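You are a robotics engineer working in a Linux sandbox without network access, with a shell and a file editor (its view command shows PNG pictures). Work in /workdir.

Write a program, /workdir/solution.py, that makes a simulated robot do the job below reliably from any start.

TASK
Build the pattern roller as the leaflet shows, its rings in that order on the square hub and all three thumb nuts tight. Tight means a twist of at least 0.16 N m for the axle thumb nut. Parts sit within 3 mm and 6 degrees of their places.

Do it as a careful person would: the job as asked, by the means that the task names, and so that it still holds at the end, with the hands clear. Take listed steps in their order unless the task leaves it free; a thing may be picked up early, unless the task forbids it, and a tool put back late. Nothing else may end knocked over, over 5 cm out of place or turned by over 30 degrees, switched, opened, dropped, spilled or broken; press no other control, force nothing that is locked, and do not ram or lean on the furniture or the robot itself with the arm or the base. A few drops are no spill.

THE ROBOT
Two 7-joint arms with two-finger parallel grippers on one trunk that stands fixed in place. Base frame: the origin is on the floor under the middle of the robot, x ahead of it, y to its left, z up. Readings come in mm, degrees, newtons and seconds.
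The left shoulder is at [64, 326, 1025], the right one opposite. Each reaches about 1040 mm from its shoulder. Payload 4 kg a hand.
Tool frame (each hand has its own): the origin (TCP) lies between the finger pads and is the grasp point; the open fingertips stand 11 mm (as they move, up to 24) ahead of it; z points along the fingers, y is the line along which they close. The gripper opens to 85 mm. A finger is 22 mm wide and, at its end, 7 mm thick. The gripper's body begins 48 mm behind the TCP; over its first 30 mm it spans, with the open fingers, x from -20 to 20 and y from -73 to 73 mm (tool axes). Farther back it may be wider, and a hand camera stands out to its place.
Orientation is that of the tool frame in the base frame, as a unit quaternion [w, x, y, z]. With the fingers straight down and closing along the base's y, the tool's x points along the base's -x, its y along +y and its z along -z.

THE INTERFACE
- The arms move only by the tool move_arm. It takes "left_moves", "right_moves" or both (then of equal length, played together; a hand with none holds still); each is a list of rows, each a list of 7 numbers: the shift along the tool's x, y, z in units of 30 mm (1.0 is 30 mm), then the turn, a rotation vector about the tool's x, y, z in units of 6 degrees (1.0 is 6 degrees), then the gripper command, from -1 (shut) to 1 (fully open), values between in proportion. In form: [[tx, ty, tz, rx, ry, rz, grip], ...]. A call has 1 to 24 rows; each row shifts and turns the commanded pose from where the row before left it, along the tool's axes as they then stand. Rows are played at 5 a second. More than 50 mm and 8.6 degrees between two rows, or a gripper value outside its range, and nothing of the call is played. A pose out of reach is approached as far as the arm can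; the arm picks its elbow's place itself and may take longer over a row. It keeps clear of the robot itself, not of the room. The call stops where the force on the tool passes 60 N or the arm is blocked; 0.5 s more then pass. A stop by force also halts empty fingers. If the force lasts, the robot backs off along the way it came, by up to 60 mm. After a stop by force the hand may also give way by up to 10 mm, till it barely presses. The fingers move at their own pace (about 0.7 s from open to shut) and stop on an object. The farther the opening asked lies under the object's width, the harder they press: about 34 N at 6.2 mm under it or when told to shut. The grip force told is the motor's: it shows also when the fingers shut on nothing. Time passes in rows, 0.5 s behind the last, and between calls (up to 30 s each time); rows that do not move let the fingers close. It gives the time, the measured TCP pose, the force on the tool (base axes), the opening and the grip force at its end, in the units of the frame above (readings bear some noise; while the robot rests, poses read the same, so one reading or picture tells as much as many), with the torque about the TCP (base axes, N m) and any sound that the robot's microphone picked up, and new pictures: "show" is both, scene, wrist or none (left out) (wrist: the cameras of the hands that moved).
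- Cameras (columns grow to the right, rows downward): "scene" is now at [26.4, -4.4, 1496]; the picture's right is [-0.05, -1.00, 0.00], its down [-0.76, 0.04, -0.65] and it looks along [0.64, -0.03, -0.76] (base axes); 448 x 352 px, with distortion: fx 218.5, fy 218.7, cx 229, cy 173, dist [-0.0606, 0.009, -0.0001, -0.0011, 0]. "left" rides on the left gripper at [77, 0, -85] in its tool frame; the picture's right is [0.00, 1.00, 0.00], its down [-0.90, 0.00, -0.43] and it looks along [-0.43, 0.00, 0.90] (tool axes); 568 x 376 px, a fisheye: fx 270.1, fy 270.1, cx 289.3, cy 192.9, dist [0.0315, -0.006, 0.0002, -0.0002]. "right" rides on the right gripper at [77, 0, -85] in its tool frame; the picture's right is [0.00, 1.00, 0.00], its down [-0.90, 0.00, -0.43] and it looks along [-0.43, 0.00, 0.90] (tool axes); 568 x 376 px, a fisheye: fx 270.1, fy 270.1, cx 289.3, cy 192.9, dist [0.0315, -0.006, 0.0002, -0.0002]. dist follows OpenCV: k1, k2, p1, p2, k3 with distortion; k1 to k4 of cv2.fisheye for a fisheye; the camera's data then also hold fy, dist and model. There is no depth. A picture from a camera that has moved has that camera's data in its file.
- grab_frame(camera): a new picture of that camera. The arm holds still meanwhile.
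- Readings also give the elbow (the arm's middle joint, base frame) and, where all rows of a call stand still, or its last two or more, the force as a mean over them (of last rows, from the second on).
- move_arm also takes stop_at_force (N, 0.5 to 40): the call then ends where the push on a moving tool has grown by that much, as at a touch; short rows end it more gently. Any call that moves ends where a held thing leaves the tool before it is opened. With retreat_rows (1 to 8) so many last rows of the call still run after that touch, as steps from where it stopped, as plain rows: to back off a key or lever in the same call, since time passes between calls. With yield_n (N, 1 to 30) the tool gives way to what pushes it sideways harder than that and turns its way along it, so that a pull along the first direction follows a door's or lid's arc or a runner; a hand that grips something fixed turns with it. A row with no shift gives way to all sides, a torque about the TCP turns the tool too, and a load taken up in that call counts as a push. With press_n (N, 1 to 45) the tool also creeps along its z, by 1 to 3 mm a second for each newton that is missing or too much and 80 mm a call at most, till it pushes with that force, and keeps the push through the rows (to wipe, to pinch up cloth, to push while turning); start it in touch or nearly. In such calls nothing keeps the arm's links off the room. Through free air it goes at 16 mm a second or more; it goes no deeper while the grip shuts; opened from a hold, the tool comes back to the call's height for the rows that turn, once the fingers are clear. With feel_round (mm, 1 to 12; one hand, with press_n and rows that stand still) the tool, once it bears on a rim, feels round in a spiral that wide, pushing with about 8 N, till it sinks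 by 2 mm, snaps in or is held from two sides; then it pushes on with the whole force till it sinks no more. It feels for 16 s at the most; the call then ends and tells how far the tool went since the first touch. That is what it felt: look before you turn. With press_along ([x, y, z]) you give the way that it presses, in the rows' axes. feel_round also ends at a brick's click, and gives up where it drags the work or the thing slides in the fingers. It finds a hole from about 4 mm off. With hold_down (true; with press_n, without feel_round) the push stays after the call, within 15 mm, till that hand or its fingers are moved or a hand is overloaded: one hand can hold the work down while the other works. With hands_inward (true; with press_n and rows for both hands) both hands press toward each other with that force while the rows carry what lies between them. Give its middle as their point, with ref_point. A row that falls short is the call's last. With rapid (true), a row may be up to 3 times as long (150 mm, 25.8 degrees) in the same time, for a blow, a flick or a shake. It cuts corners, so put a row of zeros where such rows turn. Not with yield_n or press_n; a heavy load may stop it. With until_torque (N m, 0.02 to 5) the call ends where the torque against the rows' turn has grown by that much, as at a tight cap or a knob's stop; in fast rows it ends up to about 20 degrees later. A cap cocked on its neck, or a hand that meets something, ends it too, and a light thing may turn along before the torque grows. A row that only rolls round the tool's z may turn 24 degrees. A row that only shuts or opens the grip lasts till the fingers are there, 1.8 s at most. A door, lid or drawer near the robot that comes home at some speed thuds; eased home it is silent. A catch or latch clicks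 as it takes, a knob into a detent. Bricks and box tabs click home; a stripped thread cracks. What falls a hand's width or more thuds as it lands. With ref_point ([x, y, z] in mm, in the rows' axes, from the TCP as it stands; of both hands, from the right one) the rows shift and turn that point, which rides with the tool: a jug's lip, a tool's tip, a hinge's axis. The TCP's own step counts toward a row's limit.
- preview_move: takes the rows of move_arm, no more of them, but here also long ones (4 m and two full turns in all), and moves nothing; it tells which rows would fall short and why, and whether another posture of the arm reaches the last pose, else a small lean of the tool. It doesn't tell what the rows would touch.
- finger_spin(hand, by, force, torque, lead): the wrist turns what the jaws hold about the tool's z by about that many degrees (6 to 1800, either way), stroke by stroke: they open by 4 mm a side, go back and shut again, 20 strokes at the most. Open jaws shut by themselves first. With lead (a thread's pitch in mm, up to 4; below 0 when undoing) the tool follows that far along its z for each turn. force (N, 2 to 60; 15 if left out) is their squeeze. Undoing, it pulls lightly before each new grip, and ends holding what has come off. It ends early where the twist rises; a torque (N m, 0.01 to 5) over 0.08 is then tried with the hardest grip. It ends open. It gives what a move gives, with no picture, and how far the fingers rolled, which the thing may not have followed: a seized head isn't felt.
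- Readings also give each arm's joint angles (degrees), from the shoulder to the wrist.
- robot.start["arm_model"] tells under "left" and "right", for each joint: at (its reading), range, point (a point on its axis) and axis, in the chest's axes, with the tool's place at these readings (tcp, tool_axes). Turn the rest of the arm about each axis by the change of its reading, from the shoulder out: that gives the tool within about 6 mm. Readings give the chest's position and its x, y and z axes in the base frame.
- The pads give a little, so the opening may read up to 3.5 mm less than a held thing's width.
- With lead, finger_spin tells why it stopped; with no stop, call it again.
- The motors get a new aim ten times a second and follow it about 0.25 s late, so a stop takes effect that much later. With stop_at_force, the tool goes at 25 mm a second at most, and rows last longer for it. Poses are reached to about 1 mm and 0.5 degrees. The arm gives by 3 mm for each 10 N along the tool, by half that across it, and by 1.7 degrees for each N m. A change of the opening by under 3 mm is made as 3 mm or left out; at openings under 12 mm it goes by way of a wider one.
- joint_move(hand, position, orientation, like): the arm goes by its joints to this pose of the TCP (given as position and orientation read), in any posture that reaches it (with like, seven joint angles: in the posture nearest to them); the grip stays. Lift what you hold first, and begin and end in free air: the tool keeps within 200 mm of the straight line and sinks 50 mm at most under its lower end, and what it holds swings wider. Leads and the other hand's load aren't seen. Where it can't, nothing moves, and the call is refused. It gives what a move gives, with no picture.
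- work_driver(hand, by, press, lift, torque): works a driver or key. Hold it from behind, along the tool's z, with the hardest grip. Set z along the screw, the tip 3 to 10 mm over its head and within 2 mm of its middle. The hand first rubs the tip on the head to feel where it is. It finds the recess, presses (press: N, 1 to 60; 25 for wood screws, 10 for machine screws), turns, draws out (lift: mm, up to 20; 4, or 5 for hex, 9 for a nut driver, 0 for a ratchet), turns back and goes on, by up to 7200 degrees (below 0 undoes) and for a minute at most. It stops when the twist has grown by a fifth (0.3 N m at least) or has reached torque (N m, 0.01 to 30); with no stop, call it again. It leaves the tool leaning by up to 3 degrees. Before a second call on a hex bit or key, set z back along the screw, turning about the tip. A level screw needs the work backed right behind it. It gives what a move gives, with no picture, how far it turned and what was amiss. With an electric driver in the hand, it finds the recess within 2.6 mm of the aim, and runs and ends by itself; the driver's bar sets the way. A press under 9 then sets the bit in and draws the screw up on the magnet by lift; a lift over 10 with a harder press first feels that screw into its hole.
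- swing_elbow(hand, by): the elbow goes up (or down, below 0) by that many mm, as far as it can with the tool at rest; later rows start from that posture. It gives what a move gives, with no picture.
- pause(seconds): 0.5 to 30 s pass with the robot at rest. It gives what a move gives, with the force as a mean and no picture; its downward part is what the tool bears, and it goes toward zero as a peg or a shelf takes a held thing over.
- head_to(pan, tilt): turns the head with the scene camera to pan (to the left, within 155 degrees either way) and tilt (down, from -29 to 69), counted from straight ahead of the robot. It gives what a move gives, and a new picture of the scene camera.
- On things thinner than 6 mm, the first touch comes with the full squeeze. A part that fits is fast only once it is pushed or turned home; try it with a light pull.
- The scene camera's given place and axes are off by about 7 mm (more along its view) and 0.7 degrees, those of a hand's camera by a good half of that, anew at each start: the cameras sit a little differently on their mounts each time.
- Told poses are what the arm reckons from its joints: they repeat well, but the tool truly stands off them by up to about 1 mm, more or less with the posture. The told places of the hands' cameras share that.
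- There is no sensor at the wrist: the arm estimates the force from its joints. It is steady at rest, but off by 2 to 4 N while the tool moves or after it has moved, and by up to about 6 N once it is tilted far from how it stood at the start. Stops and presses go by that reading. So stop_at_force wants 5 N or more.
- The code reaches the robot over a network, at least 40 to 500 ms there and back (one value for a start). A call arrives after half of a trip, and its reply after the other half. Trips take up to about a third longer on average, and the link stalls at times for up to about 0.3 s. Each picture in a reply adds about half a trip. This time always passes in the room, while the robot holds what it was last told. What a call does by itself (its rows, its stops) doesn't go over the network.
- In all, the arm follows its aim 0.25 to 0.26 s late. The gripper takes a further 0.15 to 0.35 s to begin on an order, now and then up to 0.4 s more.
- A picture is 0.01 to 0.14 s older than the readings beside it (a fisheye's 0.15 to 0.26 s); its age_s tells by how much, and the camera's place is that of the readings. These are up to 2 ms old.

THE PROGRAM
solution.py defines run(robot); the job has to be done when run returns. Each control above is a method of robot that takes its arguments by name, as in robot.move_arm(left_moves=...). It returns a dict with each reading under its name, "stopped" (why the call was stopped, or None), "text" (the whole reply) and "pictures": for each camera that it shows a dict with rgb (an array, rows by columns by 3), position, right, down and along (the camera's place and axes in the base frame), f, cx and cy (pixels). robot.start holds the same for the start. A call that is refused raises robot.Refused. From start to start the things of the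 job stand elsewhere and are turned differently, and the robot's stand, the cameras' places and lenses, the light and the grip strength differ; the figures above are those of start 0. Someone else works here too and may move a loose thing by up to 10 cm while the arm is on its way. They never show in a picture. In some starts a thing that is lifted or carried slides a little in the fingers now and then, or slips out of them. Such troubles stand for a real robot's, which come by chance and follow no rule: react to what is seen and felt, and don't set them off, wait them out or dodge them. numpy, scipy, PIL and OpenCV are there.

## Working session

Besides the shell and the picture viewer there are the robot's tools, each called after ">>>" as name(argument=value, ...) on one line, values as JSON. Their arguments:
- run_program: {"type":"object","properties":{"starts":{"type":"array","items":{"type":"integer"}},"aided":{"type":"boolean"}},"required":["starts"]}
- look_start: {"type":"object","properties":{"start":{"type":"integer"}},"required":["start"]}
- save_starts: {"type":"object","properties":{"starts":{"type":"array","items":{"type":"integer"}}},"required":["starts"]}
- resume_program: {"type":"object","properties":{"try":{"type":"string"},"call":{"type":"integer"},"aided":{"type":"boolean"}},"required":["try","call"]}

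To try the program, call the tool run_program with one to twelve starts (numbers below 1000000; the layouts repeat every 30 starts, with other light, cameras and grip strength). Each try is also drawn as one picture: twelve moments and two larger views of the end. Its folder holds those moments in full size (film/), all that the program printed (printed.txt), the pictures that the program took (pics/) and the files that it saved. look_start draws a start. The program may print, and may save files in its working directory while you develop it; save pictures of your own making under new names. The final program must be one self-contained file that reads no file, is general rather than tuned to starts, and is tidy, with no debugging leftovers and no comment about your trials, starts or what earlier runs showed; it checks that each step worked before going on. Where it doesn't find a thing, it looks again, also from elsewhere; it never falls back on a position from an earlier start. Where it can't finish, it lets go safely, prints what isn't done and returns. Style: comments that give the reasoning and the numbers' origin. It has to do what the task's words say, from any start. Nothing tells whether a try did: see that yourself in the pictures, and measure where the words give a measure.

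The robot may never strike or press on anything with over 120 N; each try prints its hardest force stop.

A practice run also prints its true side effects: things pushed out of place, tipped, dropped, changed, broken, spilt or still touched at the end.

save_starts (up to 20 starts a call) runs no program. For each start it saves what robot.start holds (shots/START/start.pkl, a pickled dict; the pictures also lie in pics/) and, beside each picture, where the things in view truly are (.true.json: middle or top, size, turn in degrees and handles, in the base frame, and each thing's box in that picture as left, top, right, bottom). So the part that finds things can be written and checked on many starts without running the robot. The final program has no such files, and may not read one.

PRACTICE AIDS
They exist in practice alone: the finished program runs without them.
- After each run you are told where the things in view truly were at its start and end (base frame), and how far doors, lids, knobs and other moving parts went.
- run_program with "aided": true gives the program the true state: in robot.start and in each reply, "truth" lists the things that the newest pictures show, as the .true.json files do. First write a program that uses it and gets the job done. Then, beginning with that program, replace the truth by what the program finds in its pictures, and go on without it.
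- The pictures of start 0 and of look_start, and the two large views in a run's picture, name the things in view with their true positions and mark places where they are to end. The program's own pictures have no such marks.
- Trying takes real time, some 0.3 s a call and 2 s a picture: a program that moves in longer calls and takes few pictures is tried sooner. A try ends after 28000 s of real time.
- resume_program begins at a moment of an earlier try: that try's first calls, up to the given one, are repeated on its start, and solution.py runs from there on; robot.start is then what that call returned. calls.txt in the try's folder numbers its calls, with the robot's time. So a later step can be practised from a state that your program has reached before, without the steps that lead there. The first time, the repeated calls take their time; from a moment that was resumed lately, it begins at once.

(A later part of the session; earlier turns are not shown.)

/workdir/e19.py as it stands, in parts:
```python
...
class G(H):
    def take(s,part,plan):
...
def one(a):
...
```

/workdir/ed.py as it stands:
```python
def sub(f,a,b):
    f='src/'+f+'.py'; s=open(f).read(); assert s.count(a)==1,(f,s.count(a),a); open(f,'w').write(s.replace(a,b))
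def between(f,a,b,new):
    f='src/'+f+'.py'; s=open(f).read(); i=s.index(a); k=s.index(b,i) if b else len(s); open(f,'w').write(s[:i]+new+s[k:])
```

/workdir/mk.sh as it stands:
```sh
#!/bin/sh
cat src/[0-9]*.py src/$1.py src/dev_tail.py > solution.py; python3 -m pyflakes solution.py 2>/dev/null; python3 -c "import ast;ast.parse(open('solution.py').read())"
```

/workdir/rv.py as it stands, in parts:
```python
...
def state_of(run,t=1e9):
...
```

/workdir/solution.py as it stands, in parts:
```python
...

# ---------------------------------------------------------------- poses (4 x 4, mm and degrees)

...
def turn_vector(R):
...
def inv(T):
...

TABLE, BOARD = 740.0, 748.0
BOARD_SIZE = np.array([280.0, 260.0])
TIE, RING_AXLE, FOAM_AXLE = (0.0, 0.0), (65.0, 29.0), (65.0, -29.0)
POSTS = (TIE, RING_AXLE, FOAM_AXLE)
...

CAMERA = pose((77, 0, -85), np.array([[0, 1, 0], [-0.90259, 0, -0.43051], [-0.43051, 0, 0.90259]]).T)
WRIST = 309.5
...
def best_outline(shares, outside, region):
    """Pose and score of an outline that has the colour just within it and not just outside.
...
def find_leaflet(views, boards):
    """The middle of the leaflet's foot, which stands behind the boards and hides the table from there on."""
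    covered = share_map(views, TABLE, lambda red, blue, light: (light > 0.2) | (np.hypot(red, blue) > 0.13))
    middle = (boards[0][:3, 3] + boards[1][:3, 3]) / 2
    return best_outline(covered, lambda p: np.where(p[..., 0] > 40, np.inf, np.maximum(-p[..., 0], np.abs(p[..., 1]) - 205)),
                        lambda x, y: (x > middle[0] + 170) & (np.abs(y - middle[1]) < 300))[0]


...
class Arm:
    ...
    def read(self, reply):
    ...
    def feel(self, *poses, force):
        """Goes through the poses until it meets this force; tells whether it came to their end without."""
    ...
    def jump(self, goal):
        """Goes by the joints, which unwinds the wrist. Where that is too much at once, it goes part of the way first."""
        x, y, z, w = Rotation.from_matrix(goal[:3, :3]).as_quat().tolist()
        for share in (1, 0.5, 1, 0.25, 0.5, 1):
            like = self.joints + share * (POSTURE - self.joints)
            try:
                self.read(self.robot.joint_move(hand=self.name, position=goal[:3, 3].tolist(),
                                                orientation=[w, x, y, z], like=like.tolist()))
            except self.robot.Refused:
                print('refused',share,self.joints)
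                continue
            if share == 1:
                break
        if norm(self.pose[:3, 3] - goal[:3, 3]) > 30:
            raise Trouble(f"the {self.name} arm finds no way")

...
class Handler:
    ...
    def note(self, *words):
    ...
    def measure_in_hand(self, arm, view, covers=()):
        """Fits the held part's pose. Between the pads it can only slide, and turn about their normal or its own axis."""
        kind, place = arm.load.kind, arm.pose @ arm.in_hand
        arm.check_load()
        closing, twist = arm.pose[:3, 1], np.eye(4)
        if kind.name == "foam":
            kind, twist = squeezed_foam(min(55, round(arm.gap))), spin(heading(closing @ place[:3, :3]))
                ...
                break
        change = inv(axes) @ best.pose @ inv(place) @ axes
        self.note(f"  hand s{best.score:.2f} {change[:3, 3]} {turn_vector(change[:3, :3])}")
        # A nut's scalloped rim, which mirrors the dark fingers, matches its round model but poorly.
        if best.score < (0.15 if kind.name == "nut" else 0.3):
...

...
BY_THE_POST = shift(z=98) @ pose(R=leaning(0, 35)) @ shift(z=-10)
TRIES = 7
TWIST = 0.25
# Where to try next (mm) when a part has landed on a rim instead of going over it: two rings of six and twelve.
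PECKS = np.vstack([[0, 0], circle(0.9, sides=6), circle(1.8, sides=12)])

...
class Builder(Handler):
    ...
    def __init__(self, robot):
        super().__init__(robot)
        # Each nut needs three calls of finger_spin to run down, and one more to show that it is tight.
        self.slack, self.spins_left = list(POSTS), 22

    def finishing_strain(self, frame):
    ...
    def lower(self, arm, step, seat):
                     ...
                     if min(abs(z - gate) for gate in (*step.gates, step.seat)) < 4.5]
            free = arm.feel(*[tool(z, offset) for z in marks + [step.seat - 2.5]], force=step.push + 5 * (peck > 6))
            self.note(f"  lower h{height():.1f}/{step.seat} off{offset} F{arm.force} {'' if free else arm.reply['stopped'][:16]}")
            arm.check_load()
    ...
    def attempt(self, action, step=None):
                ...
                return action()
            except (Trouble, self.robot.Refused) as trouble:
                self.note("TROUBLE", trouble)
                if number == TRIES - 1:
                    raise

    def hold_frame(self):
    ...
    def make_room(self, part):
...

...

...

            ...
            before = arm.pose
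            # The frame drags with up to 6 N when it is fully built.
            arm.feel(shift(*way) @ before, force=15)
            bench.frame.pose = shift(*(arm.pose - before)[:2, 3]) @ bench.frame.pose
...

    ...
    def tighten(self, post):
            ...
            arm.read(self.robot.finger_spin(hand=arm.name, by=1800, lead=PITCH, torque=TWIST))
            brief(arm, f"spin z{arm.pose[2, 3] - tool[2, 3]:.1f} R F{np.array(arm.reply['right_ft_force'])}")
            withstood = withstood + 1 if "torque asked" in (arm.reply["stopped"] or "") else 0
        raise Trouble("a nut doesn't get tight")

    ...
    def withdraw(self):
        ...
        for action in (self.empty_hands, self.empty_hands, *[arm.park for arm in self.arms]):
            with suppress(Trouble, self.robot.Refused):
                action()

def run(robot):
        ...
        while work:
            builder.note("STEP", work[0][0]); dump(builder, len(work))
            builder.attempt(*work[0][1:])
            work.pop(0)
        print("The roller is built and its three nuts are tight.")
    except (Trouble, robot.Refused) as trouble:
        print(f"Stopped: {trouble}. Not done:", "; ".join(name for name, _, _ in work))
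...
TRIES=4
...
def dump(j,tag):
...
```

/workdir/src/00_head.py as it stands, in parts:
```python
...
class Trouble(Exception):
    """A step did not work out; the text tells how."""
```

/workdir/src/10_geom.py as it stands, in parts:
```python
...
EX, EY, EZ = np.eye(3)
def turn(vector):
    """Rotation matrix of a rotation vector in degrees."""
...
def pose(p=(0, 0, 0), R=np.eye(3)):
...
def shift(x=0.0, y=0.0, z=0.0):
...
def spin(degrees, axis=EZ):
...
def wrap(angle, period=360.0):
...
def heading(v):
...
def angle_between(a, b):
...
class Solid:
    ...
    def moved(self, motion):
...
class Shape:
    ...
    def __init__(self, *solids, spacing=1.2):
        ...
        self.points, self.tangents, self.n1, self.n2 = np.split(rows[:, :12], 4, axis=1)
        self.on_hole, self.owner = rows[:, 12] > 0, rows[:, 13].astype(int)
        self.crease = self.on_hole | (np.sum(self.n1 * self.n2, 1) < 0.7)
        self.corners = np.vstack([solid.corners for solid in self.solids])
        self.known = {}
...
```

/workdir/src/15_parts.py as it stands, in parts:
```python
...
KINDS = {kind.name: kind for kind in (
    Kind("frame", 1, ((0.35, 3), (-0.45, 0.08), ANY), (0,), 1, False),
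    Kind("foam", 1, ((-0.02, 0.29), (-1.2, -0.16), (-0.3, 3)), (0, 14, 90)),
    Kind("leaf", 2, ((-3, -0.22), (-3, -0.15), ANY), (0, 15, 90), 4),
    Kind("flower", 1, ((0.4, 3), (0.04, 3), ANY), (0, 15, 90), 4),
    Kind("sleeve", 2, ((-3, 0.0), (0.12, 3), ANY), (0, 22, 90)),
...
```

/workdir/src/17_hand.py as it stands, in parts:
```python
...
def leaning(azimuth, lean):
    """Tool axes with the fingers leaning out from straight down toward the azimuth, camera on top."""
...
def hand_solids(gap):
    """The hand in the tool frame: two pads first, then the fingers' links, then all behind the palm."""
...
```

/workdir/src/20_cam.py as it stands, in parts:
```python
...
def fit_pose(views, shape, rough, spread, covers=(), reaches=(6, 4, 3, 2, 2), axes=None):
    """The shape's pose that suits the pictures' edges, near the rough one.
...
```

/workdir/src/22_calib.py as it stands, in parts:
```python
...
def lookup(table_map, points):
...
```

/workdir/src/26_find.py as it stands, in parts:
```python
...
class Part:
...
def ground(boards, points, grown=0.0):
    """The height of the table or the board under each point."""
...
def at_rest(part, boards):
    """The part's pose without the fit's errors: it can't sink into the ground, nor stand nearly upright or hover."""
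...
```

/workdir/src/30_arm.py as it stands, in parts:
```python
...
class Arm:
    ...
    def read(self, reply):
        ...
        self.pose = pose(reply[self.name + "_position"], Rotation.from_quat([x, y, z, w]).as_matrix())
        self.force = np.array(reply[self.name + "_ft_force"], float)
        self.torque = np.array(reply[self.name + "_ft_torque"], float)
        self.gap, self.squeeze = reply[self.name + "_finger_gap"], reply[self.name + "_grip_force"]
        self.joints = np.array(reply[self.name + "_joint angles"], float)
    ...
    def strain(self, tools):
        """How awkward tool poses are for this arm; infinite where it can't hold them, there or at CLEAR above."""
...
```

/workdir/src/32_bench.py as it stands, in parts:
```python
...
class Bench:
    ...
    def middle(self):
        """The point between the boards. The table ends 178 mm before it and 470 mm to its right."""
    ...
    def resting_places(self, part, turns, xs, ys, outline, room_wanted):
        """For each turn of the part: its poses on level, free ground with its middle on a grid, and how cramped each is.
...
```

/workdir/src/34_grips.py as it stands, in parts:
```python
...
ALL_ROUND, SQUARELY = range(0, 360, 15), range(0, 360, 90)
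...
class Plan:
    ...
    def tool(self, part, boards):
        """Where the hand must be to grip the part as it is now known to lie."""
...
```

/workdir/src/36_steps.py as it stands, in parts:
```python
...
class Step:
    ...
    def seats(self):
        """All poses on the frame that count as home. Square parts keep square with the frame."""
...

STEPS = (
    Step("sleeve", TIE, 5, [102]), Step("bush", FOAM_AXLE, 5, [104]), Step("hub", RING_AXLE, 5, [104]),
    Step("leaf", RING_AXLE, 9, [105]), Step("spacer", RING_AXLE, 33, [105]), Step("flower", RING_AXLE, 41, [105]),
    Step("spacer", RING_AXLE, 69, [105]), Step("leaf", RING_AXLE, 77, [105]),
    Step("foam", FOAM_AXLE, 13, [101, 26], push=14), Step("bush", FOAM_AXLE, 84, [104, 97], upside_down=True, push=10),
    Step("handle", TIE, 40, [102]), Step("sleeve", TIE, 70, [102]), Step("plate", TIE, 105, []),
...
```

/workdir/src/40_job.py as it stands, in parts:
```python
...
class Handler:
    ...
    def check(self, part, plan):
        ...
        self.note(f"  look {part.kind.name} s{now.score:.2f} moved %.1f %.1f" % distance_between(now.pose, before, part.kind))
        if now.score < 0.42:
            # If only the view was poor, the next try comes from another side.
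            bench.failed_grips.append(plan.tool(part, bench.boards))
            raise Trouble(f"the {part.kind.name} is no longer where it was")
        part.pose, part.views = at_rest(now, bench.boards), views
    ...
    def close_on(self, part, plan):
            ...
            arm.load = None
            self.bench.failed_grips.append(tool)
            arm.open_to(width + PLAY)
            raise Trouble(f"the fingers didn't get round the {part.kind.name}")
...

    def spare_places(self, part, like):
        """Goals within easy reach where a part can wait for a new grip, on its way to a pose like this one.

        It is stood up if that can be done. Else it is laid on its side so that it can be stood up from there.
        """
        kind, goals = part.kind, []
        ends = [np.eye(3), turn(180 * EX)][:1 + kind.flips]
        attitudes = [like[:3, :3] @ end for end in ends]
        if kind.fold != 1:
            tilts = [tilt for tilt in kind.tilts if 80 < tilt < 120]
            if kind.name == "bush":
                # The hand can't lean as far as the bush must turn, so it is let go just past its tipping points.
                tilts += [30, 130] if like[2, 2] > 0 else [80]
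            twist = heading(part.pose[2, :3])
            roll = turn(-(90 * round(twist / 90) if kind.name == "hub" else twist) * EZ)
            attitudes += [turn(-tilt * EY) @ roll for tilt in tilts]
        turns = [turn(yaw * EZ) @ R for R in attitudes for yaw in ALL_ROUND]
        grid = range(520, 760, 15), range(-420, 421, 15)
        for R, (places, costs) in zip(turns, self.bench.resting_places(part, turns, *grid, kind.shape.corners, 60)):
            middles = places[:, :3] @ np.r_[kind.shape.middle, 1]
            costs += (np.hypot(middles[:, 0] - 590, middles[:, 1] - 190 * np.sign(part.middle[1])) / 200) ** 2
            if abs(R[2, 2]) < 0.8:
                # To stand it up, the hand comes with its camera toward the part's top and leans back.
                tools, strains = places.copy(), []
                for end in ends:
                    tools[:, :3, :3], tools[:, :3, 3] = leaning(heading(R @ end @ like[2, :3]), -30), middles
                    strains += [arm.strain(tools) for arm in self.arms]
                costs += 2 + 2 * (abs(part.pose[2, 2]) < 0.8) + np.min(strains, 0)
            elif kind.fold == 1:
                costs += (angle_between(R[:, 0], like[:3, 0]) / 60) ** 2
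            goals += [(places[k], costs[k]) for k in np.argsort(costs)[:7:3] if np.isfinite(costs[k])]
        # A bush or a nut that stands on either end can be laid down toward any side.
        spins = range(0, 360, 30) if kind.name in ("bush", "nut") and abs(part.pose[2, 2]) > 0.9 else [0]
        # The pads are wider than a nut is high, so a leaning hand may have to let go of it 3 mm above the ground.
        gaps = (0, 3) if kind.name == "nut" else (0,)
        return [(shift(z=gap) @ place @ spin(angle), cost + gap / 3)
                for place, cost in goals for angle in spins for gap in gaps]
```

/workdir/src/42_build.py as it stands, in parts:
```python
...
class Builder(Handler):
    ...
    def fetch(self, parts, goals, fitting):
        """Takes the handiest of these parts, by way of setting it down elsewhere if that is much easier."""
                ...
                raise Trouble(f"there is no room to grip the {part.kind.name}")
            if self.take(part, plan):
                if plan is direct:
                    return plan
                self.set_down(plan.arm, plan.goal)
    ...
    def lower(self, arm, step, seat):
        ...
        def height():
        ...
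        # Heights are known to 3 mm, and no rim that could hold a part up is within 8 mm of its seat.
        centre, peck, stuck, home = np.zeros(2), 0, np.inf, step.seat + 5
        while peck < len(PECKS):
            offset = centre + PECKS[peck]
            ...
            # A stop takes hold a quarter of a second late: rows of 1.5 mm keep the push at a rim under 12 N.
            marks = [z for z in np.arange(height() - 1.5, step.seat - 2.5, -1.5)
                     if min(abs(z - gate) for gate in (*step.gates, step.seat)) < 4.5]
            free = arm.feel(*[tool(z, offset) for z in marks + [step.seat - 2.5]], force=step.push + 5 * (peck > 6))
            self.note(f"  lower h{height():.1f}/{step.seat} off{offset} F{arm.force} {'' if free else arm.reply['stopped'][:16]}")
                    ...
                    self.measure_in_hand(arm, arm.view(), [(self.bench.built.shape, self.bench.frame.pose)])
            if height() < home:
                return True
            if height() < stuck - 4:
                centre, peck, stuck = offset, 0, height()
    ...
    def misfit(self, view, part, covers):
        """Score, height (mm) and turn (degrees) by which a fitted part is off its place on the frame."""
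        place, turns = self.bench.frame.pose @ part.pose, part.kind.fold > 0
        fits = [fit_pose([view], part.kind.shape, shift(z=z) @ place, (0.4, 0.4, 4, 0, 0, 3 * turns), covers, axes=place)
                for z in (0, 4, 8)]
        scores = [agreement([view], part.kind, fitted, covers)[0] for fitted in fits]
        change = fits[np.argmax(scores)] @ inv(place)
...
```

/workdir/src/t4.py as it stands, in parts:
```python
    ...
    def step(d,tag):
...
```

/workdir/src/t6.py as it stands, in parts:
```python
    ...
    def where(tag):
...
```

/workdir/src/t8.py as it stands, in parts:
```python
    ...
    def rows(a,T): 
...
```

```bash
cd /workdir && cp -r src src_bak5 && cat > /tmp/p.py <<'EOF'
from ed import *
sub('42_build','''        centre, peck, stuck, home = np.zeros(2), 0, np.inf, step.seat + 5
''','''        centre, peck, stuck, home, end = np.zeros(2), 0, np.inf, step.seat + 5, step.seat - (4.5 if nut else 2.5)
''')
sub('42_build','''np.arange(height() - 1.5, step.seat - 2.5, -1.5)''','''np.arange(height() - 1.5, end, -1.5)''')
sub('42_build','''marks + [step.seat - 2.5]]''','''marks + [end]]''')
sub('42_build','''            if height() < home:
                return True
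''','''            # A nut's height has been felt to a millimetre: one that sinks past the thread's start is the wrong way up.
            if nut and height() < step.seat - 3:
                raise Trouble("the nut doesn't catch on its thread")
            if height() < home:
                return True
''')
sub('40_job','''        if now.score < 0.42:
            # If only the view was poor, the next try comes from another side.
            bench.failed_grips.append(plan.tool(part, bench.boards))
            raise''','''        if now.score < 0.42:
            raise''')
sub('40_job','''            self.bench.failed_grips.append(tool)
''','')
sub('42_build','''            if self.take(part, plan):
                if plan is direct:
''','''            # A grip counts as failed until it has worked, so that a new try after a trouble comes from another side.
            self.bench.failed_grips.append(plan.tool(part, self.bench.boards))
            taken = self.take(part, plan)
            self.bench.failed_grips.pop()
            if taken:
                if plan is direct:
''')
between('40_job','    def spare_places',None,'''    def spare_places(self, part, like):
        """Goals within easy reach where a part can wait for a new grip, on its way to a pose like this one.

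        It is stood up if that can be done. Else it is laid on its side so that it can be stood up from there.
        One that stands on its wrong end and has no room for that either is only moved.
        """
        kind, goals, tops = part.kind, [], self.bench.tops(part, 10)
        ends = [np.eye(3), turn(180 * EX)][:1 + kind.flips]
        attitudes = [like[:3, :3] @ end for end in ends]
        if kind.fold != 1:
            tilts = [tilt for tilt in kind.tilts if 80 < tilt < 120]
            if kind.name == "bush":
                # The hand can't lean as far as the bush must turn, so it is let go just past its tipping points.
                tilts += [30, 130] if like[2, 2] > 0 else [80]
            twist = heading(part.pose[2, :3])
            roll = turn(-(90 * round(twist / 90) if kind.name == "hub" else twist) * EZ)
            attitudes += [turn(-tilt * EY) @ roll for tilt in tilts]
        if not kind.flips and part.pose[2, 2] * like[2, 2] < -0.85:
            attitudes.append(like[:3, :3] @ turn(180 * EX))
        turns = [turn(yaw * EZ) @ R for R in attitudes for yaw in ALL_ROUND]
        grid, body = (range(520, 760, 15), range(-420, 421, 15)), np.vstack([s.corners for s in hand_solids(40)[10:]])
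        for R, (places, costs) in zip(turns, self.bench.resting_places(part, turns, *grid, kind.shape.corners, 60)):
            middles = places[:, :3] @ np.r_[kind.shape.middle, 1]
            costs += (np.hypot(middles[:, 0] - 590, middles[:, 1] - 190 * np.sign(part.middle[1])) / 200) ** 2
            if abs(R[2, 2]) < 0.8:
                # To stand it up, the hand comes with its camera toward the part's top and leans back.
                tools, strains = places.copy(), []
                for end in ends:
                    axes = leaning(heading(R @ end @ like[2, :3]), -30)
                    tools[:, :3, :3], tools[:, :3, 3], points = axes, middles, middles[:, None] + body @ axes.T
                    blocked = (lookup(tops, points) > points[..., 2] - 15).any(1)
                    strains += [arm.strain(tools) + 5 * blocked for arm in self.arms]
                costs += 2 + 2 * (abs(part.pose[2, 2]) < 0.8) + np.min(strains, 0)
            elif not kind.flips and R[2, 2] * like[2, 2] < 0:
                costs += 9
            elif kind.fold == 1:
                costs += (angle_between(R[:, 0], like[:3, 0]) / 60) ** 2
            goals += [(places[k], costs[k]) for k in np.argsort(costs)[:7:3] if np.isfinite(costs[k])]
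        # A bush or a nut that stands on either end can be laid down toward any side.
        spins = range(0, 360, 30) if kind.name in ("bush", "nut") and abs(part.pose[2, 2]) > 0.9 else [0]
        # The pads are wider than a nut is high, so a leaning hand may have to let go of it 3 mm above the ground.
        gaps = (0, 3) if kind.name == "nut" else (0,)
        return [(shift(z=gap) @ place @ spin(angle), cost + gap / 3)
                for place, cost in goals for angle in spins for gap in gaps]
''')
EOF
python3 - < /tmp/p.py && head -30 rv.py lib.py && time python3 e19.py "[13]" 12 v
```

```text
==> rv.py <==
from lib import *
def log_of(run): return pickle.load(open(f'runs/{run}/log.pkl','rb'))[1]
def pics(run):
    out=[];t=0
    for n,k,r in log_of(run):
        if n=='mark': continue
        t=r.get('time_s',t); out+=[(t,h,p,r) for h,p in r.get('pictures',{}).items()]
    return out
def calls(run,t0,t1):
    for n,k,r in log_of(run):
        if n!='mark' and t0<=r.get('time_s',-1)<=t1:
            h=k.get('hand') or ('left' if 'left_moves' in k else 'right')
            print(r['time_s'],n,h,len(k.get(h+'_moves',[])),np.array(r[h+'_position']),'gap',r[h+'_finger_gap'],r[h+'_grip_force'],'F',np.array(r[h+'_ft_force']),'J',np.round(r[h+'_joint angles']).astype(int),' | '.join(l for l in r['text'].split('\n') if not l.startswith(('time_s','left','right','chest','head')))[:200])
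if __name__=='__main__':
    run,t0,t1=sys.argv[1],float(sys.argv[2]),float(sys.argv[3])
    if 'q' not in sys.argv: calls(run,t0,t1)
    ims=[cv2.putText(np.ascontiguousarray(p['rgb'][40:,84:484,::-1]),f'{t:.0f} {h}',(4,16),0,.55,(0,0,255),2) for t,h,p,r in pics(run) if t0<=t<=t1]
    if ims: sheet(ims,min(3,len(ims)),'v/s.png')
def state_of(run,t=1e9):
    S=[k for n,k,r in log_of(run) if n=='mark' and k[0]=='state']
    return ([k for k in S if k[2]<=t] or S[:1])[-1][3]
def view_at(run,t):
    t1,h,p,r=min(pics(run),key=lambda e:abs(e[0]-t)); m,w=state_of(run,t)['arms'][h=='right'][:2]
    v=View(p,r[h+'_finger_gap'],m); v.white=w; q=r[h+'_orientation']
    v.tool=pose(r[h+'_position'],Rotation.from_quat([*q[1:],q[0]]).as_matrix()); return v
def truth_of(start):
    import json,glob
    T={}
    for f in glob.glob(f'shots/{start%30}/pics/*.true.json'):
        J=json.load(open(f))

==> lib.py <==
import glob,pickle,sys
for _f in [f[13:-3] for f in sorted(glob.glob('/workdir/src/[0-9]*.py'))]: exec(compile(open(f'/workdir/src/{_f}.py').read(),_f,'exec'))
from dev import load,q2R
def overlay(view,items,scale=4,pad=14,box=None,res=False):
    pts=[edge_points(view,s,r,c) for s,r,c in items]
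    allp=np.vstack([p[1] for p in pts]+[np.zeros((0,2))])
    if box is None:
        if len(allp)==0: allp=np.array([[284,188.]])
        x0,y0=np.maximum(allp.min(0)-pad,0).astype(int); x1,y1=(allp.max(0)+pad).astype(int)
    else: x0,y0,x1,y1=box
    im=view.rgb[y0:y1,x0:x1,::-1].astype(np.uint8)
    if scale>20: scale=scale/max(im.shape[:2])
    im=cv2.resize(im,None,fx=scale,fy=scale,interpolation=cv2.INTER_CUBIC)
    for p in allp: cv2.circle(im,tuple(np.round(((p-[x0,y0]+.5)*scale-.5)*16).astype(int)),int(12),(255,255,0),-1,cv2.LINE_AA,4)
    return im
def sheet(ims,cols,out):
    h=max(i.shape[0] for i in ims); w=max(i.shape[1] for i in ims)
    ims=[cv2.copyMakeBorder(i,0,h-i.shape[0],0,w-i.shape[1],0) for i in ims]
    while len(ims)%cols: ims.append(ims[0]*0)
    cv2.imwrite(out,np.vstack([np.hstack(ims[i:i+cols]) for i in range(0,len(ims),cols)]))
NAME={'patt':'frame','squa':'hub','leaf':'leaf','ring':'spacer','flow':'flower','flan':'bush','foam':'foam','tie ':'sleeve','roll':'handle','top ':'plate','axle':'nut'}
def survey_of(run):
    E=[e for e in load(run) if e['tag']!='start']; out={}
    for h in('left','right'): out[h]=[View(e['pic'],e['r'][h+'_finger_gap'],np.eye(4)) for e in E if e['hand']==h][:7]
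    T={}
    for e in E[:14]:
        for t in e.get('truth') or []: T[(t['name'],tuple(t['centre']))]=dict(t,kind=NAME.get(t['name'][:4]))
    return out,list(T.values())
def runs(p): return sorted((d[5:] for d in glob.glob(f'runs/{p}_start*')),key=lambda d:int(d.split('start')[1]))
def calibrated(run):
nut13 t0 12 / 12 regrips [0, 0, 0, 0, 0, 0, 0, 0, 0, 0, 0, 0]
     nut13 t0 [539.  83.] yaw178 d49 l0 ok 0s
     nut13 t0 [528. 212.] yaw68 d5 l1 ok 0s
     nut13 t0 [663. 108.] yaw84 d10 l2 ok 3s
     nut13 t0 [ 552. -121.] yaw37 d26 r0 ok 1s
     nut13 t0 [583. 255.] yaw-86 d39 l0 ok 0s
     nut13 t0 [637. -98.] yaw97 d40 l0 ok 0s
     nut13 t0 [ 545. -162.] yaw-162 d45 r1 ok 0s
     nut13 t0 [725. 129.] yaw156 d62 l1 ok 0s
     nut13 t0 [655. -94.] yaw24 d52 r0 ok 0s
     nut13 t0 [563. 166.] yaw83 d6 l1 ok 0s
     nut13 t0 [ 763. -232.] yaw107 d5 r1 ok 0s
     nut13 t0 [723.  65.] yaw125 d12 PUSH[-55. -23.] l0 ok 10s
nut13 t47 12 / 12 regrips [1, 1, 1, 1, 1, 1, 1, 1, 1, 1, 1, 1]
     nut13 t47 [544.  26.] yaw-114 d42 l1>0 l0 ok 3s
     nut13 t47 [759. -77.] yaw-129 d76 r0>0 r0 ok 3s
     nut13 t47 [592. 269.] yaw-125 d40 l0>0 l0 ok 2s
     nut13 t47 [ 743. -111.] yaw-145 d77 r0>0 r0 ok 2s
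     nut13 t47 [631. 129.] yaw119 d14 l1>0 l0 ok 2s
     nut13 t47 [698. 288.] yaw-106 d32 l1>0 l0 ok 2s
     nut13 t47 [ 649. -165.] yaw-66 d22 r2>0 r0 ok 2s
     nut13 t47 [636. 192.] yaw29 d41 l0>0 l0 ok 2s
     nut13 t47 [ 646. -164.] yaw-162 d28 r2>0 r0 ok 2s
     nut13 t47 [557. -48.] yaw31 d16 PUSH[-55.  23.] PUSH[-11.  28.] r1>0 r0 ok 11s
     nut13 t47 [ 591. -225.] yaw38 d25 r0>0 r0 ok 1s
     nut13 t47 [678. -51.] yaw-20 d38 r1>0 r0 ok 3s
nut13 t90 12 / 12 regrips [2, 1, 1, 2, 1, 2, 1, 2, 1, 2, 1, 2]
     nut13 t90 [696. -99.] yaw44 d71 r5>90 r2>0 r0 ok 4s
     nut13 t90 [703. 202.] yaw156 d78 l1>0 l0 ok 2s
     nut13 t90 [ 630. -231.] yaw-150 d7 r2>0 r0 ok 2s
     nut13 t90 [ 740. -239.] yaw32 d6 r7>90 r2>0 r0 ok 3s
     nut13 t90 [521.  -4.] yaw-152 d49 r3>0 r0 ok 3s
     nut13 t90 [549. 101.] yaw14 d35 l5>90 l1>0 l0 ok 4s
     nut13 t90 [630. 251.] yaw71 d57 l1>0 l0 ok 2s
     nut13 t90 [ 754. -144.] yaw48 d46 r5>90 r1>0 r0 ok 3s
     nut13 t90 [ 742. -220.] yaw-101 d5 r5>0 r0 ok 2s
     nut13 t90 [ 676. -293.] yaw-11 d20 r5>90 r1>0 r0 ok 4s
     nut13 t90 [621. 299.] yaw-88 d80 l1>0 l0 ok 2s
     nut13 t90 [ 731. -116.] yaw-12 d62 r5>90 r1>0 r0 ok 3s
nut13 t180 12 / 12 regrips [2, 2, 2, 2, 2, 2, 2, 2, 2, 2, 2, 2]
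     nut13 t180 [780. -91.] yaw-10 d67 r5>90 r2>0 r0 ok 5s
     nut13 t180 [694. 187.] yaw-161 d93 l5>90 l3>0 l0 ok 6s
     nut13 t180 [616. 250.] yaw41 d56 l5>90 l2>0 l0 ok 5s
     nut13 t180 [ 595. -196.] yaw128 d34 r5>90 r2>0 r0 ok 6s
     nut13 t180 [ 764. -240.] yaw-166 d3 r6>90 r2>0 r0 ok 4s
     nut13 t180 [550. 108.] yaw-140 d46 l5>90 l3>0 l0 ok 7s
     nut13 t180 [ 602. -235.] yaw74 d27 r5>90 r2>0 r0 ok 5s
     nut13 t180 [745. -41.] yaw73 d63 r5>90 r2>0 r0 ok 7s
     nut13 t180 [775. 249.] yaw144 d28 l5>90 l3>0 l0 ok 6s
     nut13 t180 [643. 280.] yaw27 d88 l5>90 l3>0 l0 ok 7s
     nut13 t180 [581. 121.] yaw-34 d29 l5>90 l3>0 l0 ok 8s
     nut13 t180 [527. 194.] yaw112 d2 l6>90 l3>0 l0 ok 5s
real	1m36.487s
user	3m3.058s
sys	0m2.579s
```

```bash
cd /workdir && time python3 e19.py "[0,1,2,3,8,9,11]" 5; grep -n "TROUBLE\|LIES\|GAVE" runs/029_start7/notes.txt runs/029_start16/notes.txt runs/029_start14/notes.txt | cut -c1-200
```

```text
sleeve0 t0 5 / 5 regrips [0, 0, 0, 0, 0]
sleeve0 t90 5 / 5 regrips [0, 0, 0, 0, 0]
bush1 t0 5 / 5 regrips [0, 0, 0, 0, 1]
bush1 t111 5 / 5 regrips [2, 1, 2, 1, 2]
bush1 t180 5 / 5 regrips [2, 2, 2, 2, 2]
hub2 t0 5 / 5 regrips [0, 0, 0, 0, 0]
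hub2 t95 5 / 5 regrips [1, 1, 0, 0, 0]
leaf3 t0 5 / 5 regrips [0, 0, 0, 0, 0]
leaf3 t90 5 / 5 regrips [1, 0, 0, 0, 1]
foam8 t0 5 / 5 regrips [0, 0, 0, 0, 0]
foam8 t90 5 / 5 regrips [1, 1, 1, 1, 1]
bush9 t0 5 / 5 regrips [1, 1, 1, 1, 1]
bush9 t111 5 / 5 regrips [0, 1, 0, 0, 0]
     bush9 t111 [645. 127.] yaw-4 d17 PUSH[-23. -55.] r6 ok 10s
     bush9 t111 [618. 116.] yaw23 d4 PUSH[-23. -55.] l4 ok 9s
bush9 t180 5 / 5 regrips [0, 0, 0, 0, 0]
sleeve11 t0 5 / 5 regrips [0, 0, 0, 0, 0]
sleeve11 t90 4 / 5 regrips [1, 0, 1, 0, 0]
     sleeve11 t90 [564. -22.] yaw52 d19 PUSH[11. 28.] PUSH[-11. -28.] PUSH[11. 28.] PUSH[-11. -28.] FAIL there is no  22s
runs/029_start7/notes.txt:14:182 LIES [(array([ 675., -474.,  755.]), 0), (array([ 720., -508.,  747.]), 0), (array([ 616., -203.,  747.]), 180)]
runs/029_start7/notes.txt:15:182 TROUBLE there is no room to grip the nut
runs/029_start7/notes.txt:17:255 TROUBLE there is no room to grip the nut
runs/029_start7/notes.txt:19:327 TROUBLE there is no room to grip the nut
runs/029_start7/notes.txt:21:409 TROUBLE there is no room to grip the nut
runs/029_start7/notes.txt:22:409 GAVE UP there is no room to grip the nut
runs/029_start16/notes.txt:14:191 LIES [(array([ 778., -395.,  755.]), 0), (array([ 587., -283.,  755.]), 0), (array([ 680., -223.,  761.]), 91)]
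runs/029_start16/notes.txt:49:406 LIES [(array([ 778., -395.,  755.]), 0), (array([ 597., -190.,  753.]), 27)]
runs/029_start16/notes.txt:53:436 TROUBLE the nut is no longer where it was
runs/029_start16/notes.txt:76:615 TROUBLE the nut is no longer where it was
runs/029_start16/notes.txt:131:942 LIES [(array([ 670., -207.,  755.]), 0)]
runs/029_start14/notes.txt:14:198 LIES [(array([ 699., -291.,  755.]), 0), (array([ 540., -323.,  752.]), 48), (array([ 541., -305.,  761.]), 110)]
runs/029_start14/notes.txt:33:264 TROUBLE the right arm finds no way
runs/029_start14/notes.txt:35:317 TROUBLE there is no room to grip the nut
runs/029_start14/notes.txt:39:434 TROUBLE there is no room to grip the nut
runs/029_start14/notes.txt:41:489 TROUBLE there is no room to grip the nut
runs/029_start14/notes.txt:42:489 GAVE UP there is no room to grip the nut
real	3m12.491s
user	6m6.267s
sys	0m2.091s
```

```bash
cd /workdir && cat > e20.py <<'EOF'
import sys; sys.argv=sys.argv[:1]
from e19 import *
def case(run,t,items):
    S=state_of(run,t); j=G(); b=j.bench; b.boards=S['boards']; b.leaflet=S['leaflet']; b.frame=Part(KINDS['frame'],S['frame'])
    b.loose=[Part(KINDS[m],p) for m,p in S['loose']]; k=KINDS['nut']; new=[]
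    for xyz,tilt,yaw in items:
        R=turn(yaw*EZ)@turn(tilt*EX); p=Part(k,pose(np.array(xyz,float)-R@k.shape.middle,R)); p.pose=at_rest(p,b.boards); new.append(p)
    b.loose+=new; j.chain=[]
    try: j.fetch(new,[(b.frame.pose@s,0.) for s in STEPS[-1].seats()],True); r='ok'
    except Trouble as t: r=str(t)
    print(run,j.chain,r)
case('029_start7',182,[((616,-203,747),180,0)])
for yaw in (0,90,180,270): case('029_start16',191,[((680,-223,761),90,yaw)])
EOF
python3 e20.py; sed -n 14,48p runs/029_start16/notes.txt | grep plan | cut -c1-150;  sed -n 14,42p runs/029_start14/notes.txt | cut -c1-150
```

```text
029_start7 ['r10>180', 'r5>90', 'r2>0', 'r0'] ok
029_start16 ['r4>0', 'r0'] ok
029_start16 ['r8>90', 'r3>0', 'r0'] ok
029_start16 ['r3>0', 'r0'] ok
029_start16 ['r4>0', 'r0'] ok
191  plan nut right cost 6.3 at [ 680. -223.  761.] tilt 91 pick az-76/l44 put az60/l45
251  plan nut right cost 5.5 at [ 535. -150.  757.] tilt 90 pick az60/l15 put az-0/l15
273  plan nut right cost 2.0 at [ 520. -151.  757.] tilt 90 pick az-0/l-35s-15 put az43/l55
308  plan nut right cost 0.0 at [ 625. -150.  747.] tilt 0 pick az33/l24 put az33/l24
336  plan nut right cost 0.2 at [ 587. -283.  755.] tilt 0 pick az-30/l24 put az30/l24
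198 LIES [(array([ 699., -291.,  755.]), 0), (array([ 540., -323.,  752.]), 48), (array([ 541., -305.,  761.]), 110)]
198  plan nut right cost 0.5 at [ 699. -291.  755.] tilt 0 pick az-45/l35 put az45/l35
232   look nut s0.90 moved 0.2 0.0
235   look nut s0.87 moved 0.3 0.0
239   grip True gap 27.5 31.6N F[0.7 0.7 1.2] 
245   hand s0.73 [-0.8 -0.  -0.8] [-0.  -0.3  0. ]
245   frame s0.73 n1 [-0.7 -0.8 -0.1] 59.8
248   probe h128.6 F[-1.4  1.3  0.4]
254   lower h118.8/118.5 off[0. 0.] F[-1.4  3.6  1.2] 
259   frame s0.91 n1 [0.  0.4 0.2] 59.4
259   confirm 0.88 0.97 dz 1.9 yaw 0.0
259 STEP drop 1
259  plan nut right cost 9.1 at [ 541. -305.  761.] tilt 110 pick az22/l-47s14 put az45/l-26s15
refused 1 [-20.1  13.6 -24.  116.7  17.5  21.6 -16.5]
refused 0.5 [-20.1  13.6 -24.  116.7  17.5  21.6 -16.5]
refused 1 [-20.1  13.6 -24.  116.7  17.5  21.6 -16.5]
refused 0.25 [-20.1  13.6 -24.  116.7  17.5  21.6 -16.5]
refused 0.5 [-20.1  13.6 -24.  116.7  17.5  21.6 -16.5]
refused 1 [-20.1  13.6 -24.  116.7  17.5  21.6 -16.5]
264 TROUBLE the right arm finds no way
317 stock 0.78 foa76 lea81 lea77 flo88 sle82 sle84 pla80 han70 nut74 spa82 spa81 bus74 bus72 hub81 nut50
317 TROUBLE there is no room to grip the nut
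399 stock 0.75 foa78 lea81 lea77 flo89 sle86 sle91 pla79 han72 nut75 spa86 spa85 bus69 bus72 hub87 nut52
399  plan nut right cost 7.4 at [ 541. -306.  762.] tilt 105 pick az19/l-34s14 put az45/l-18s15
434   look nut s0.52 moved 2.2 15.1
434 TROUBLE there is no room to grip the nut
489 stock 0.73 foa78 lea79 lea72 flo89 sle85 sle82 pla79 han71 nut73 spa81 spa76 bus70 bus70 hub88 nut50
489 TROUBLE there is no room to grip the nut
489 GAVE UP there is no room to grip the nut
```

```bash
cd /workdir && cat > /tmp/p.py <<'EOF'
from ed import *
open('src/00_head.py','w').write('''"""Builds the pattern roller as its leaflet shows, and tightens the three thumb nuts.

1. Both hand cameras look over the table and are calibrated on its stains. Each part is found by fitting
   the edges of its shape to these pictures, in whatever way it stands, leans or lies.
2. The frame is stood between the boards, where both arms reach it.
3. The parts follow in the leaflet's order. Each is looked at twice on the way down to it, gripped where the
   hand has room (or set down and gripped anew), sighted over its post, lowered by feel and seen at its seat.
4. The right hand holds the handle while the left runs each nut down until it withstands the twist.

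A step that fails its check raises Trouble: the hands are emptied, the table is surveyed again, and the step
is tried anew. Lengths are in mm and angles in degrees; a pose is a 4 x 4 matrix, in the base frame unless said otherwise.
"""
import re
from contextlib import suppress
from functools import cached_property, lru_cache, partial
from itertools import product

import cv2
import numpy as np
from scipy.spatial.transform import Rotation


class Trouble(Exception):
    """A step did not work out; the text tells how."""
'''.replace("is tried anew. Lengths are in mm and angles in degrees; a pose is a 4 x 4 matrix, in the base frame unless said otherwise.","is tried anew. Lengths are in mm and angles in degrees. A pose is a 4 x 4 matrix, as a rule in the base frame."))
sub('10_geom','poses (4 x 4, mm and degrees)','poses')
sub('40_job','''        change = inv(axes) @ best.pose @ inv(place) @ axes
        self.note(f"  hand s{best.score:.2f} {change[:3, 3]} {turn_vector(change[:3, :3])}")
''','''        self.note(f"  hand s{best.score:.2f} {(c := inv(axes) @ best.pose @ inv(place) @ axes)[:3, 3]} {turn_vector(c[:3, :3])}")
''')
sub('42_build','free = arm.feel(*[tool(z, offset)','arm.feel(*[tool(z, offset)')
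sub('42_build',"{'' if free else arm.reply['stopped'][:16]}","{(arm.reply['stopped'] or '')[:16]}")
sub('42_build','''            except (Trouble, self.robot.Refused) as trouble:
                self.note("TROUBLE", trouble)
                if number == TRIES - 1:
                    raise
''','''            except self.setbacks as trouble:
                self.note("TROUBLE", trouble)
                if number == TRIES - 1:
                    raise
                print("Looking again:", str(trouble).split(";")[0])
''')
sub('42_build','with suppress(Trouble, self.robot.Refused):','with suppress(*self.setbacks):')
sub('42_build','except (Trouble, robot.Refused) as trouble:','except builder.setbacks as trouble:')
sub('42_build','''        # Each nut needs three calls of finger_spin to run down, and one more to show that it is tight.
        self.slack, self.spins_left = list(POSTS), 22
''','''        # The last two come from a fit that breaks down on pictures with next to nothing in them.
        self.setbacks = (Trouble, robot.Refused, ValueError, cv2.error)
        # A nut's six turns take three calls of finger_spin, and a fourth shows that it is tight; ten are to spare.
        self.slack, self.spins_left = list(POSTS), 22
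''')
sub('42_build','''            # The frame drags with up to 6 N when it is fully built.
''','''            # The frame is light: a push of 15 N is more than its friction, and means that something is in its way.
''')
sub('42_build','''TRIES = 7
TWIST = 0.25
''','''TRIES = 7
# N m: half as much again as the 0.16 that is asked, and half of what the pads can hand on to a nut's rim.
TWIST = 0.25
''')
sub('42_build','''            builder.note("STEP", work[0][0]); dump(builder, len(work))
''','''            builder.note("STEP", work[0][0], dump(builder, len(work)) or "")
''')
sub('15_parts','''TABLE, BOARD = 740.0, 748.0
BOARD_SIZE = np.array([280.0, 260.0])
TIE,''','''# All sizes in this section are those of the kit and the bench, as measured in close pictures.
TABLE, BOARD = 740.0, 748.0
BOARD_SIZE = np.array([280.0, 260.0])
# The feet of the frame's three posts. Seen from the square tie post, the rings' axle is the left one.
TIE,''')
sub('17_hand','''CAMERA = pose(''','''# The camera's place on the hand, from the robot's data sheet, and how far the wrist is behind the TCP.
CAMERA = pose(''')
sub('24_boards','''    return best_outline(covered, lambda p: np.where(p[..., 0] > 40, np.inf, np.maximum(-p[..., 0], np.abs(p[..., 1]) - 205)),
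                        lambda x, y: (x > middle[0] + 170) & (np.abs(y - middle[1]) < 300))[0]
''','''
    def outside(p):
        # Only the first 40 mm behind its foot count, over its width of 410.
        return np.where(p[..., 0] > 40, np.inf, np.maximum(-p[..., 0], np.abs(p[..., 1]) - 205))

    return best_outline(covered, outside, lambda x, y: (x > middle[0] + 170) & (np.abs(y - middle[1]) < 300))[0]
''')
sub('30_arm','''                print('refused',share,self.joints)
''','''                print('refused', share, self.joints)  # DEV
''')
sub('42_build','''R F{np.array(arm.reply['right_ft_force'])}")
''','''R F{np.array(arm.reply['right_ft_force'])}")  # DEV
''')
EOF
python3 - < /tmp/p.py; cat > fin.py <<'EOF'
import glob,re,ast,sys
s=''.join(open(f).read() for f in sorted(glob.glob('src/[0-9]*.py')))
s,n=re.subn(r'    def note\(self, \*words\):\n.*\n\n','',s); assert n==1
s=''.join(l for l in s.splitlines(True) if not re.match(r'\s*(self|builder)\.note\(',l) and not l.rstrip().endswith('# DEV'))
ast.parse(s); assert not re.search(r'\b(note|dump|brief|desc)\(',s)
out=sys.argv[1] if sys.argv[1:] else 'solution.py'
open(out,'w').write(s)
for k,l in enumerate(s.splitlines(),1):
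    if len(l)>120: print(k,len(l),l.strip())
print(len(s.splitlines()),'lines')
EOF
python3 fin.py /tmp/final.py; python3 -m pyflakes /tmp/final.py; python3 -m pycodestyle --max-line-length=120 /tmp/final.py 2>&1 | head
```

```text
888 121 A free fit can tilt to suit faint edges, so a part that nearly stands is also tried plumb; bush and nut on both ends.
1051 121 """Goes by the joints, which unwinds the wrist. Where that is too much at once, it goes part of the way first."""
1146 123 roll = np.abs(wrap(np.degrees(np.arctan2(side[..., 1], side[..., 0]) - np.arctan2(out[..., 1], out[..., 0])) + 90))
1217 121 """For each turn of the part: its poses on level, free ground with its middle on a grid, and how cramped each is.
1323 122 """Low for grips with much of the faces well within the pads, and with a good lean if the part is to be fitted."""
1415 124 return f"{self.kind.name} on the {('tie post', 'ring axle', 'foam axle')[POSTS.index(self.post)]} at {self.seat} mm"
1612 121 """Fits the held part's pose. Between the pads it can only slide, and turn about their normal or its own axis."""
1970 121 fits = [fit_pose([view], part.kind.shape, shift(z=z) @ place, (0.4, 0.4, 4, 0, 0, 3 * turns), covers, axes=place)
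2041 lines
python3.13: No module named pycodestyle
python3.13: No module named pyflakes
```

```bash
cd /workdir && cat > /tmp/p.py <<'EOF'
from ed import *
sub('26_find','''    A free fit can tilt to suit faint edges, so a part that nearly stands is also tried plumb; bush and nut on both ends.
''','''    A free fit can tilt to suit faint edges, so a part that nearly stands is also tried plumb; a bush or a nut,
    on both its ends.
''')
sub('30_arm','''Goes by the joints, which unwinds the wrist. Where that is too much at once, it goes part of the way first.''','''Goes by the joints, which unwinds the wrist; in stages, where that is too much at once.''')
sub('30_arm','''        roll = np.abs(wrap(np.degrees(np.arctan2(side[..., 1], side[..., 0]) - np.arctan2(out[..., 1], out[..., 0])) + 90))
''','''        between = np.arctan2(side[..., 1], side[..., 0]) - np.arctan2(out[..., 1], out[..., 0])
        roll = np.abs(wrap(np.degrees(between) + 90))
''')
sub('32_bench','''For each turn of the part: its poses on level, free ground with its middle on a grid, and how cramped each is.''','''For each turn of the part: its poses on level, free ground over a grid, and how cramped each is.''')
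sub('34_grips','''Low for grips with much of the faces well within the pads, and with a good lean if the part is to be fitted.''','''Low for grips with much of the faces well within the pads; for fitting, a good lean counts too.''')
sub('36_steps','''        return f"{self.kind.name} on the {('tie post', 'ring axle', 'foam axle')[POSTS.index(self.post)]} at {self.seat} mm"
''','''        post = ("tie post", "ring axle", "foam axle")[POSTS.index(self.post)]
        return f"{self.kind.name} on the {post} at {self.seat} mm"
''')
sub('40_job','''Fits the held part's pose. Between the pads it can only slide, and turn about their normal or its own axis.''','''Fits the held part's pose. Between the pads it can only slide, and turn about their normal or its axis.''')
sub('42_build','''        place, turns = self.bench.frame.pose @ part.pose, part.kind.fold > 0
        fits = [fit_pose([view], part.kind.shape, shift(z=z) @ place, (0.4, 0.4, 4, 0, 0, 3 * turns), covers, axes=place)
                for z in (0, 4, 8)]
''','''        place, spread = self.bench.frame.pose @ part.pose, (0.4, 0.4, 4, 0, 0, 3 * bool(part.kind.fold))
        fits = [fit_pose([view], part.kind.shape, shift(z=z) @ place, spread, covers, axes=place) for z in (0, 4, 8)]
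''')
sub('36_steps','''STEPS = (
''','''# In the leaflet's order. Each seat is the sum of the heights of what lies under the part on its post.
STEPS = (
''')
EOF
python3 - < /tmp/p.py; python3 fin.py /tmp/final.py; python3 - <<'EOF'
import ast,re,builtins,collections
s=open('/tmp/final.py').read(); t=ast.parse(s)
words=collections.Counter(re.findall(r'[A-Za-z_]\w*',re.sub(r'""".*?"""|#.*?$','',s,flags=re.S|re.M)))
for n in ast.walk(t):
    if isinstance(n,(ast.FunctionDef,ast.ClassDef)) and words[n.name]<2: print('unused def',n.name)
    if isinstance(n,ast.Attribute) and isinstance(n.ctx,ast.Store):
        if not any(isinstance(m,ast.Attribute) and m.attr==n.attr and isinstance(m.ctx,ast.Load) for m in ast.walk(t)): print('unused attr',n.attr,n.lineno)
glob_={x.id for n in t.body if isinstance(n,ast.Assign) for x in ast.walk(n) if isinstance(x,ast.Name) and isinstance(x.ctx,ast.Store)}
for g in glob_:
    if words[g]<2: print('unused const',g)
top=glob_|{n.name for n in t.body if isinstance(n,(ast.FunctionDef,ast.ClassDef))}|{'re','suppress','cached_property','lru_cache','partial','product','cv2','np','Rotation'}|set(dir(builtins))
def fn(f):
    st={x.id for x in ast.walk(f) if isinstance(x,ast.Name) and isinstance(x.ctx,ast.Store)}|{a.arg for x in ast.walk(f) if isinstance(x,ast.arguments) for a in x.args+x.kwonlyargs+[y for y in(x.vararg,x.kwarg) if y]}|{x.name for x in ast.walk(f) if isinstance(x,(ast.FunctionDef,ast.ExceptHandler)) and x is not f and x.name}
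    ld={x.id for x in ast.walk(f) if isinstance(x,ast.Name) and isinstance(x.ctx,ast.Load)}
    if st-ld-{'_','self'}: print(f.name,'unused',st-ld-{'_','self'})
    if ld-st-top: print(f.name,'undefined',ld-st-top)
for n in t.body:
    if isinstance(n,ast.FunctionDef): fn(n)
    if isinstance(n,ast.ClassDef):
        for m in n.body:
            if isinstance(m,ast.FunctionDef): fn(m)
EOF
```

```text
2044 lines
unused def run
unused def __str__
unused attr force 991
unused attr torque 992
unused attr owner 195
find_boards unused {'x'}
```

```bash
cd /workdir && cat > /tmp/p.py <<'EOF'
from ed import *
sub('30_arm','''_ft_force"], float)
''','''_ft_force"], float)  # DEV
''')
sub('30_arm','''_ft_torque"], float)
''','''_ft_torque"], float)  # DEV
''')
sub('10_geom','''        self.on_hole, self.owner = rows[:, 12] > 0, rows[:, 13].astype(int)
        self.crease = self.on_hole | (np.sum(self.n1 * self.n2, 1) < 0.7)
''','''        self.crease = (rows[:, 12] > 0) | (np.sum(self.n1 * self.n2, 1) < 0.7)
''')
EOF
python3 - < /tmp/p.py; grep -n "on_hole" src/[0-9]*.py; for r in 025 026 027 028; do for d in runs/${r}_start*; do grep -B3 -A2 "TROUBLE.*\(left the tool\|slipped\|seen in the fingers\)" $d/notes.txt | cut -c1-140 | sed "s|^|${d#runs/} |"; done; done | grep -v "look \|stock" | head -90
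```

```text
025_start1 580   grip True gap 27.6 44.3N F[-1.2  2.   0.7] 
025_start1 581 TROUBLE the right arm was stopped: stopped in row 2 (right hand): the held thing left the tool; the commanded pose is now the measured o
025_start1 627  plan nut right cost 0.5 at [ 619. -265.  755.] tilt 0 pick az4/l24 put az48/l24
025_start10 522   grip True gap 47.5 1.1N F[2.2 0.3 2.2] 
025_start10 524   hand s0.73 [ 0.2  0.6 -0.3] [-0.1 -3.9 -0.2]
025_start10 530   hand s0.13 [-3.4 -0.4 -0.4] [  0.2 -15.6   0. ]
025_start10 530 TROUBLE the foam isn't seen in the fingers
025_start10 538   down [ 0.4 -0.8 -0.9] F[3.2 2.2 1.5] 
025_start10 --
025_start10 612   grip True gap 47.9 2.3N F[-0.6 -0.3  0.8] 
025_start10 615   hand s0.37 [-12.4  -0.3   3.9] [-0.9 -4.2 -0.4]
025_start10 615 TROUBLE the foam isn't seen in the fingers
025_start10 622   down [ 0.1  0.6 22.2] F[ 0.8 -0.5 -1.9] stopped in row 2 (left hand): the force on the tool changed by as much as was asked; the comma
025_start13 409   grip True gap 47.1 1.5N F[-0.6 -1.   2.9] 
025_start13 411   hand s0.61 [-1.8  0.3  0.3] [-0.3  0.6 -0. ]
025_start13 419   hand s0.32 [ 1.8 -1.3 -1. ] [-1.7 10.1  0.2]
025_start13 419 TROUBLE the foam isn't seen in the fingers
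025_start13 428   down [-0.2 -0.3 -0.7] F[ 1.5 -0.9  0.6] 
026_start32 741   grip True gap 28.1 37.4N F[0.2 0.5 2.7] 
026_start32 745 TROUBLE the right arm was stopped: stopped in row 7 (right hand): the held thing left the tool; the commanded pose is now the measured o
026_start32 796  plan nut right cost 0.1 at [ 581. -270.  755.] tilt 0 pick az-1/l24 put az30/l24
026_start34 440   lower h124.9/84 off[0. 0.] F[-1.4 -0.4  2.3] stopped in row 7
026_start34 440   hand s0.81 [ 0.4  0.6 -0.7] [-0.2 -0.2 -0. ]
026_start34 446   lower h93.6/84 off[0.9 0. ] F[-1.9 -0.7  3.5] stopped in row 1
026_start34 446 TROUBLE the bush has slipped out of the fingers
026_start34 487 STEP fit the handle on the tie post at 40 mm
026_start54 940   grip True gap 26.7 35.7N F[-1.2 -0.3  0.9] 
026_start54 946   hand s0.27 [0.4 0.2 0.6] [0.  0.5 0. ]
026_start54 946 TROUBLE the nut isn't seen in the fingers
026_start54 955   down [ 0.7  0.5 -0. ] F[-1.5 -0.4  1.5] 
026_start54 --
026_start54 1037   grip True gap 28.0 36.0N F[-1.8 -0.9 -0.8] 
026_start54 1042   hand s0.24 [0.3 0.2 0.1] [0.  0.9 0. ]
026_start54 1042 TROUBLE the nut isn't seen in the fingers
026_start54 1051   down [-0.1 -0.2 -0.1] F[-1.1 -1.  -0.4] 
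026_start54 --
026_start54 1134   grip True gap 26.7 35.9N F[-1.6 -0.9 -0.6] 
026_start54 1140   hand s0.25 [-1.   0.2  0.2] [0.  0.4 0. ]
026_start54 1140 TROUBLE the nut isn't seen in the fingers
026_start54 1149   down [0.  0.3 0.2] F[-0.3 -0.9 -0.2] 
026_start54 --
026_start54 1231   grip True gap 28.0 35.7N F[-1.5 -1.9  0.6] 
026_start54 1236   hand s0.25 [-0.7  0.2  0.8] [0.  0.5 0. ]
026_start54 1236 TROUBLE the nut isn't seen in the fingers
026_start54 1245   down [ 0.1  0.6 -0.2] F[-0.8  1.3  0.8] 
026_start55 574   grip True gap 24.4 32.1N F[-2.5  1.3  2.9] 
026_start55 577 TROUBLE the right arm was stopped: stopped in row 9 (right hand): the held thing left the tool; the commanded pose is now the measured o
026_start55 623  plan sleeve right cost 1.4 at [ 712. -454.  761.] tilt 90 pick az87/l-45 put az51/l45
028_start85 649   grip True gap 27.5 44.0N F[-1.4 -1.8  2.6] 
028_start85 651 TROUBLE the right arm was stopped: stopped in row 1 (right hand): the held thing left the tool; the commanded pose is now the measured o
028_start85 702  plan nut right cost 1.0 at [ 642. -279.  751.] tilt 42 pick az79/l-41s10 put az7/l-0
028_start94 795   grip True gap 27.3 41.1N F[-1.5 -0.1 -0.6] 
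028_start94 799 TROUBLE the right arm was stopped: stopped in row 5 (right hand): the held thing left the tool; the commanded pose is now the measured o
028_start94 847 TROUBLE there is no room to grip the nut
```

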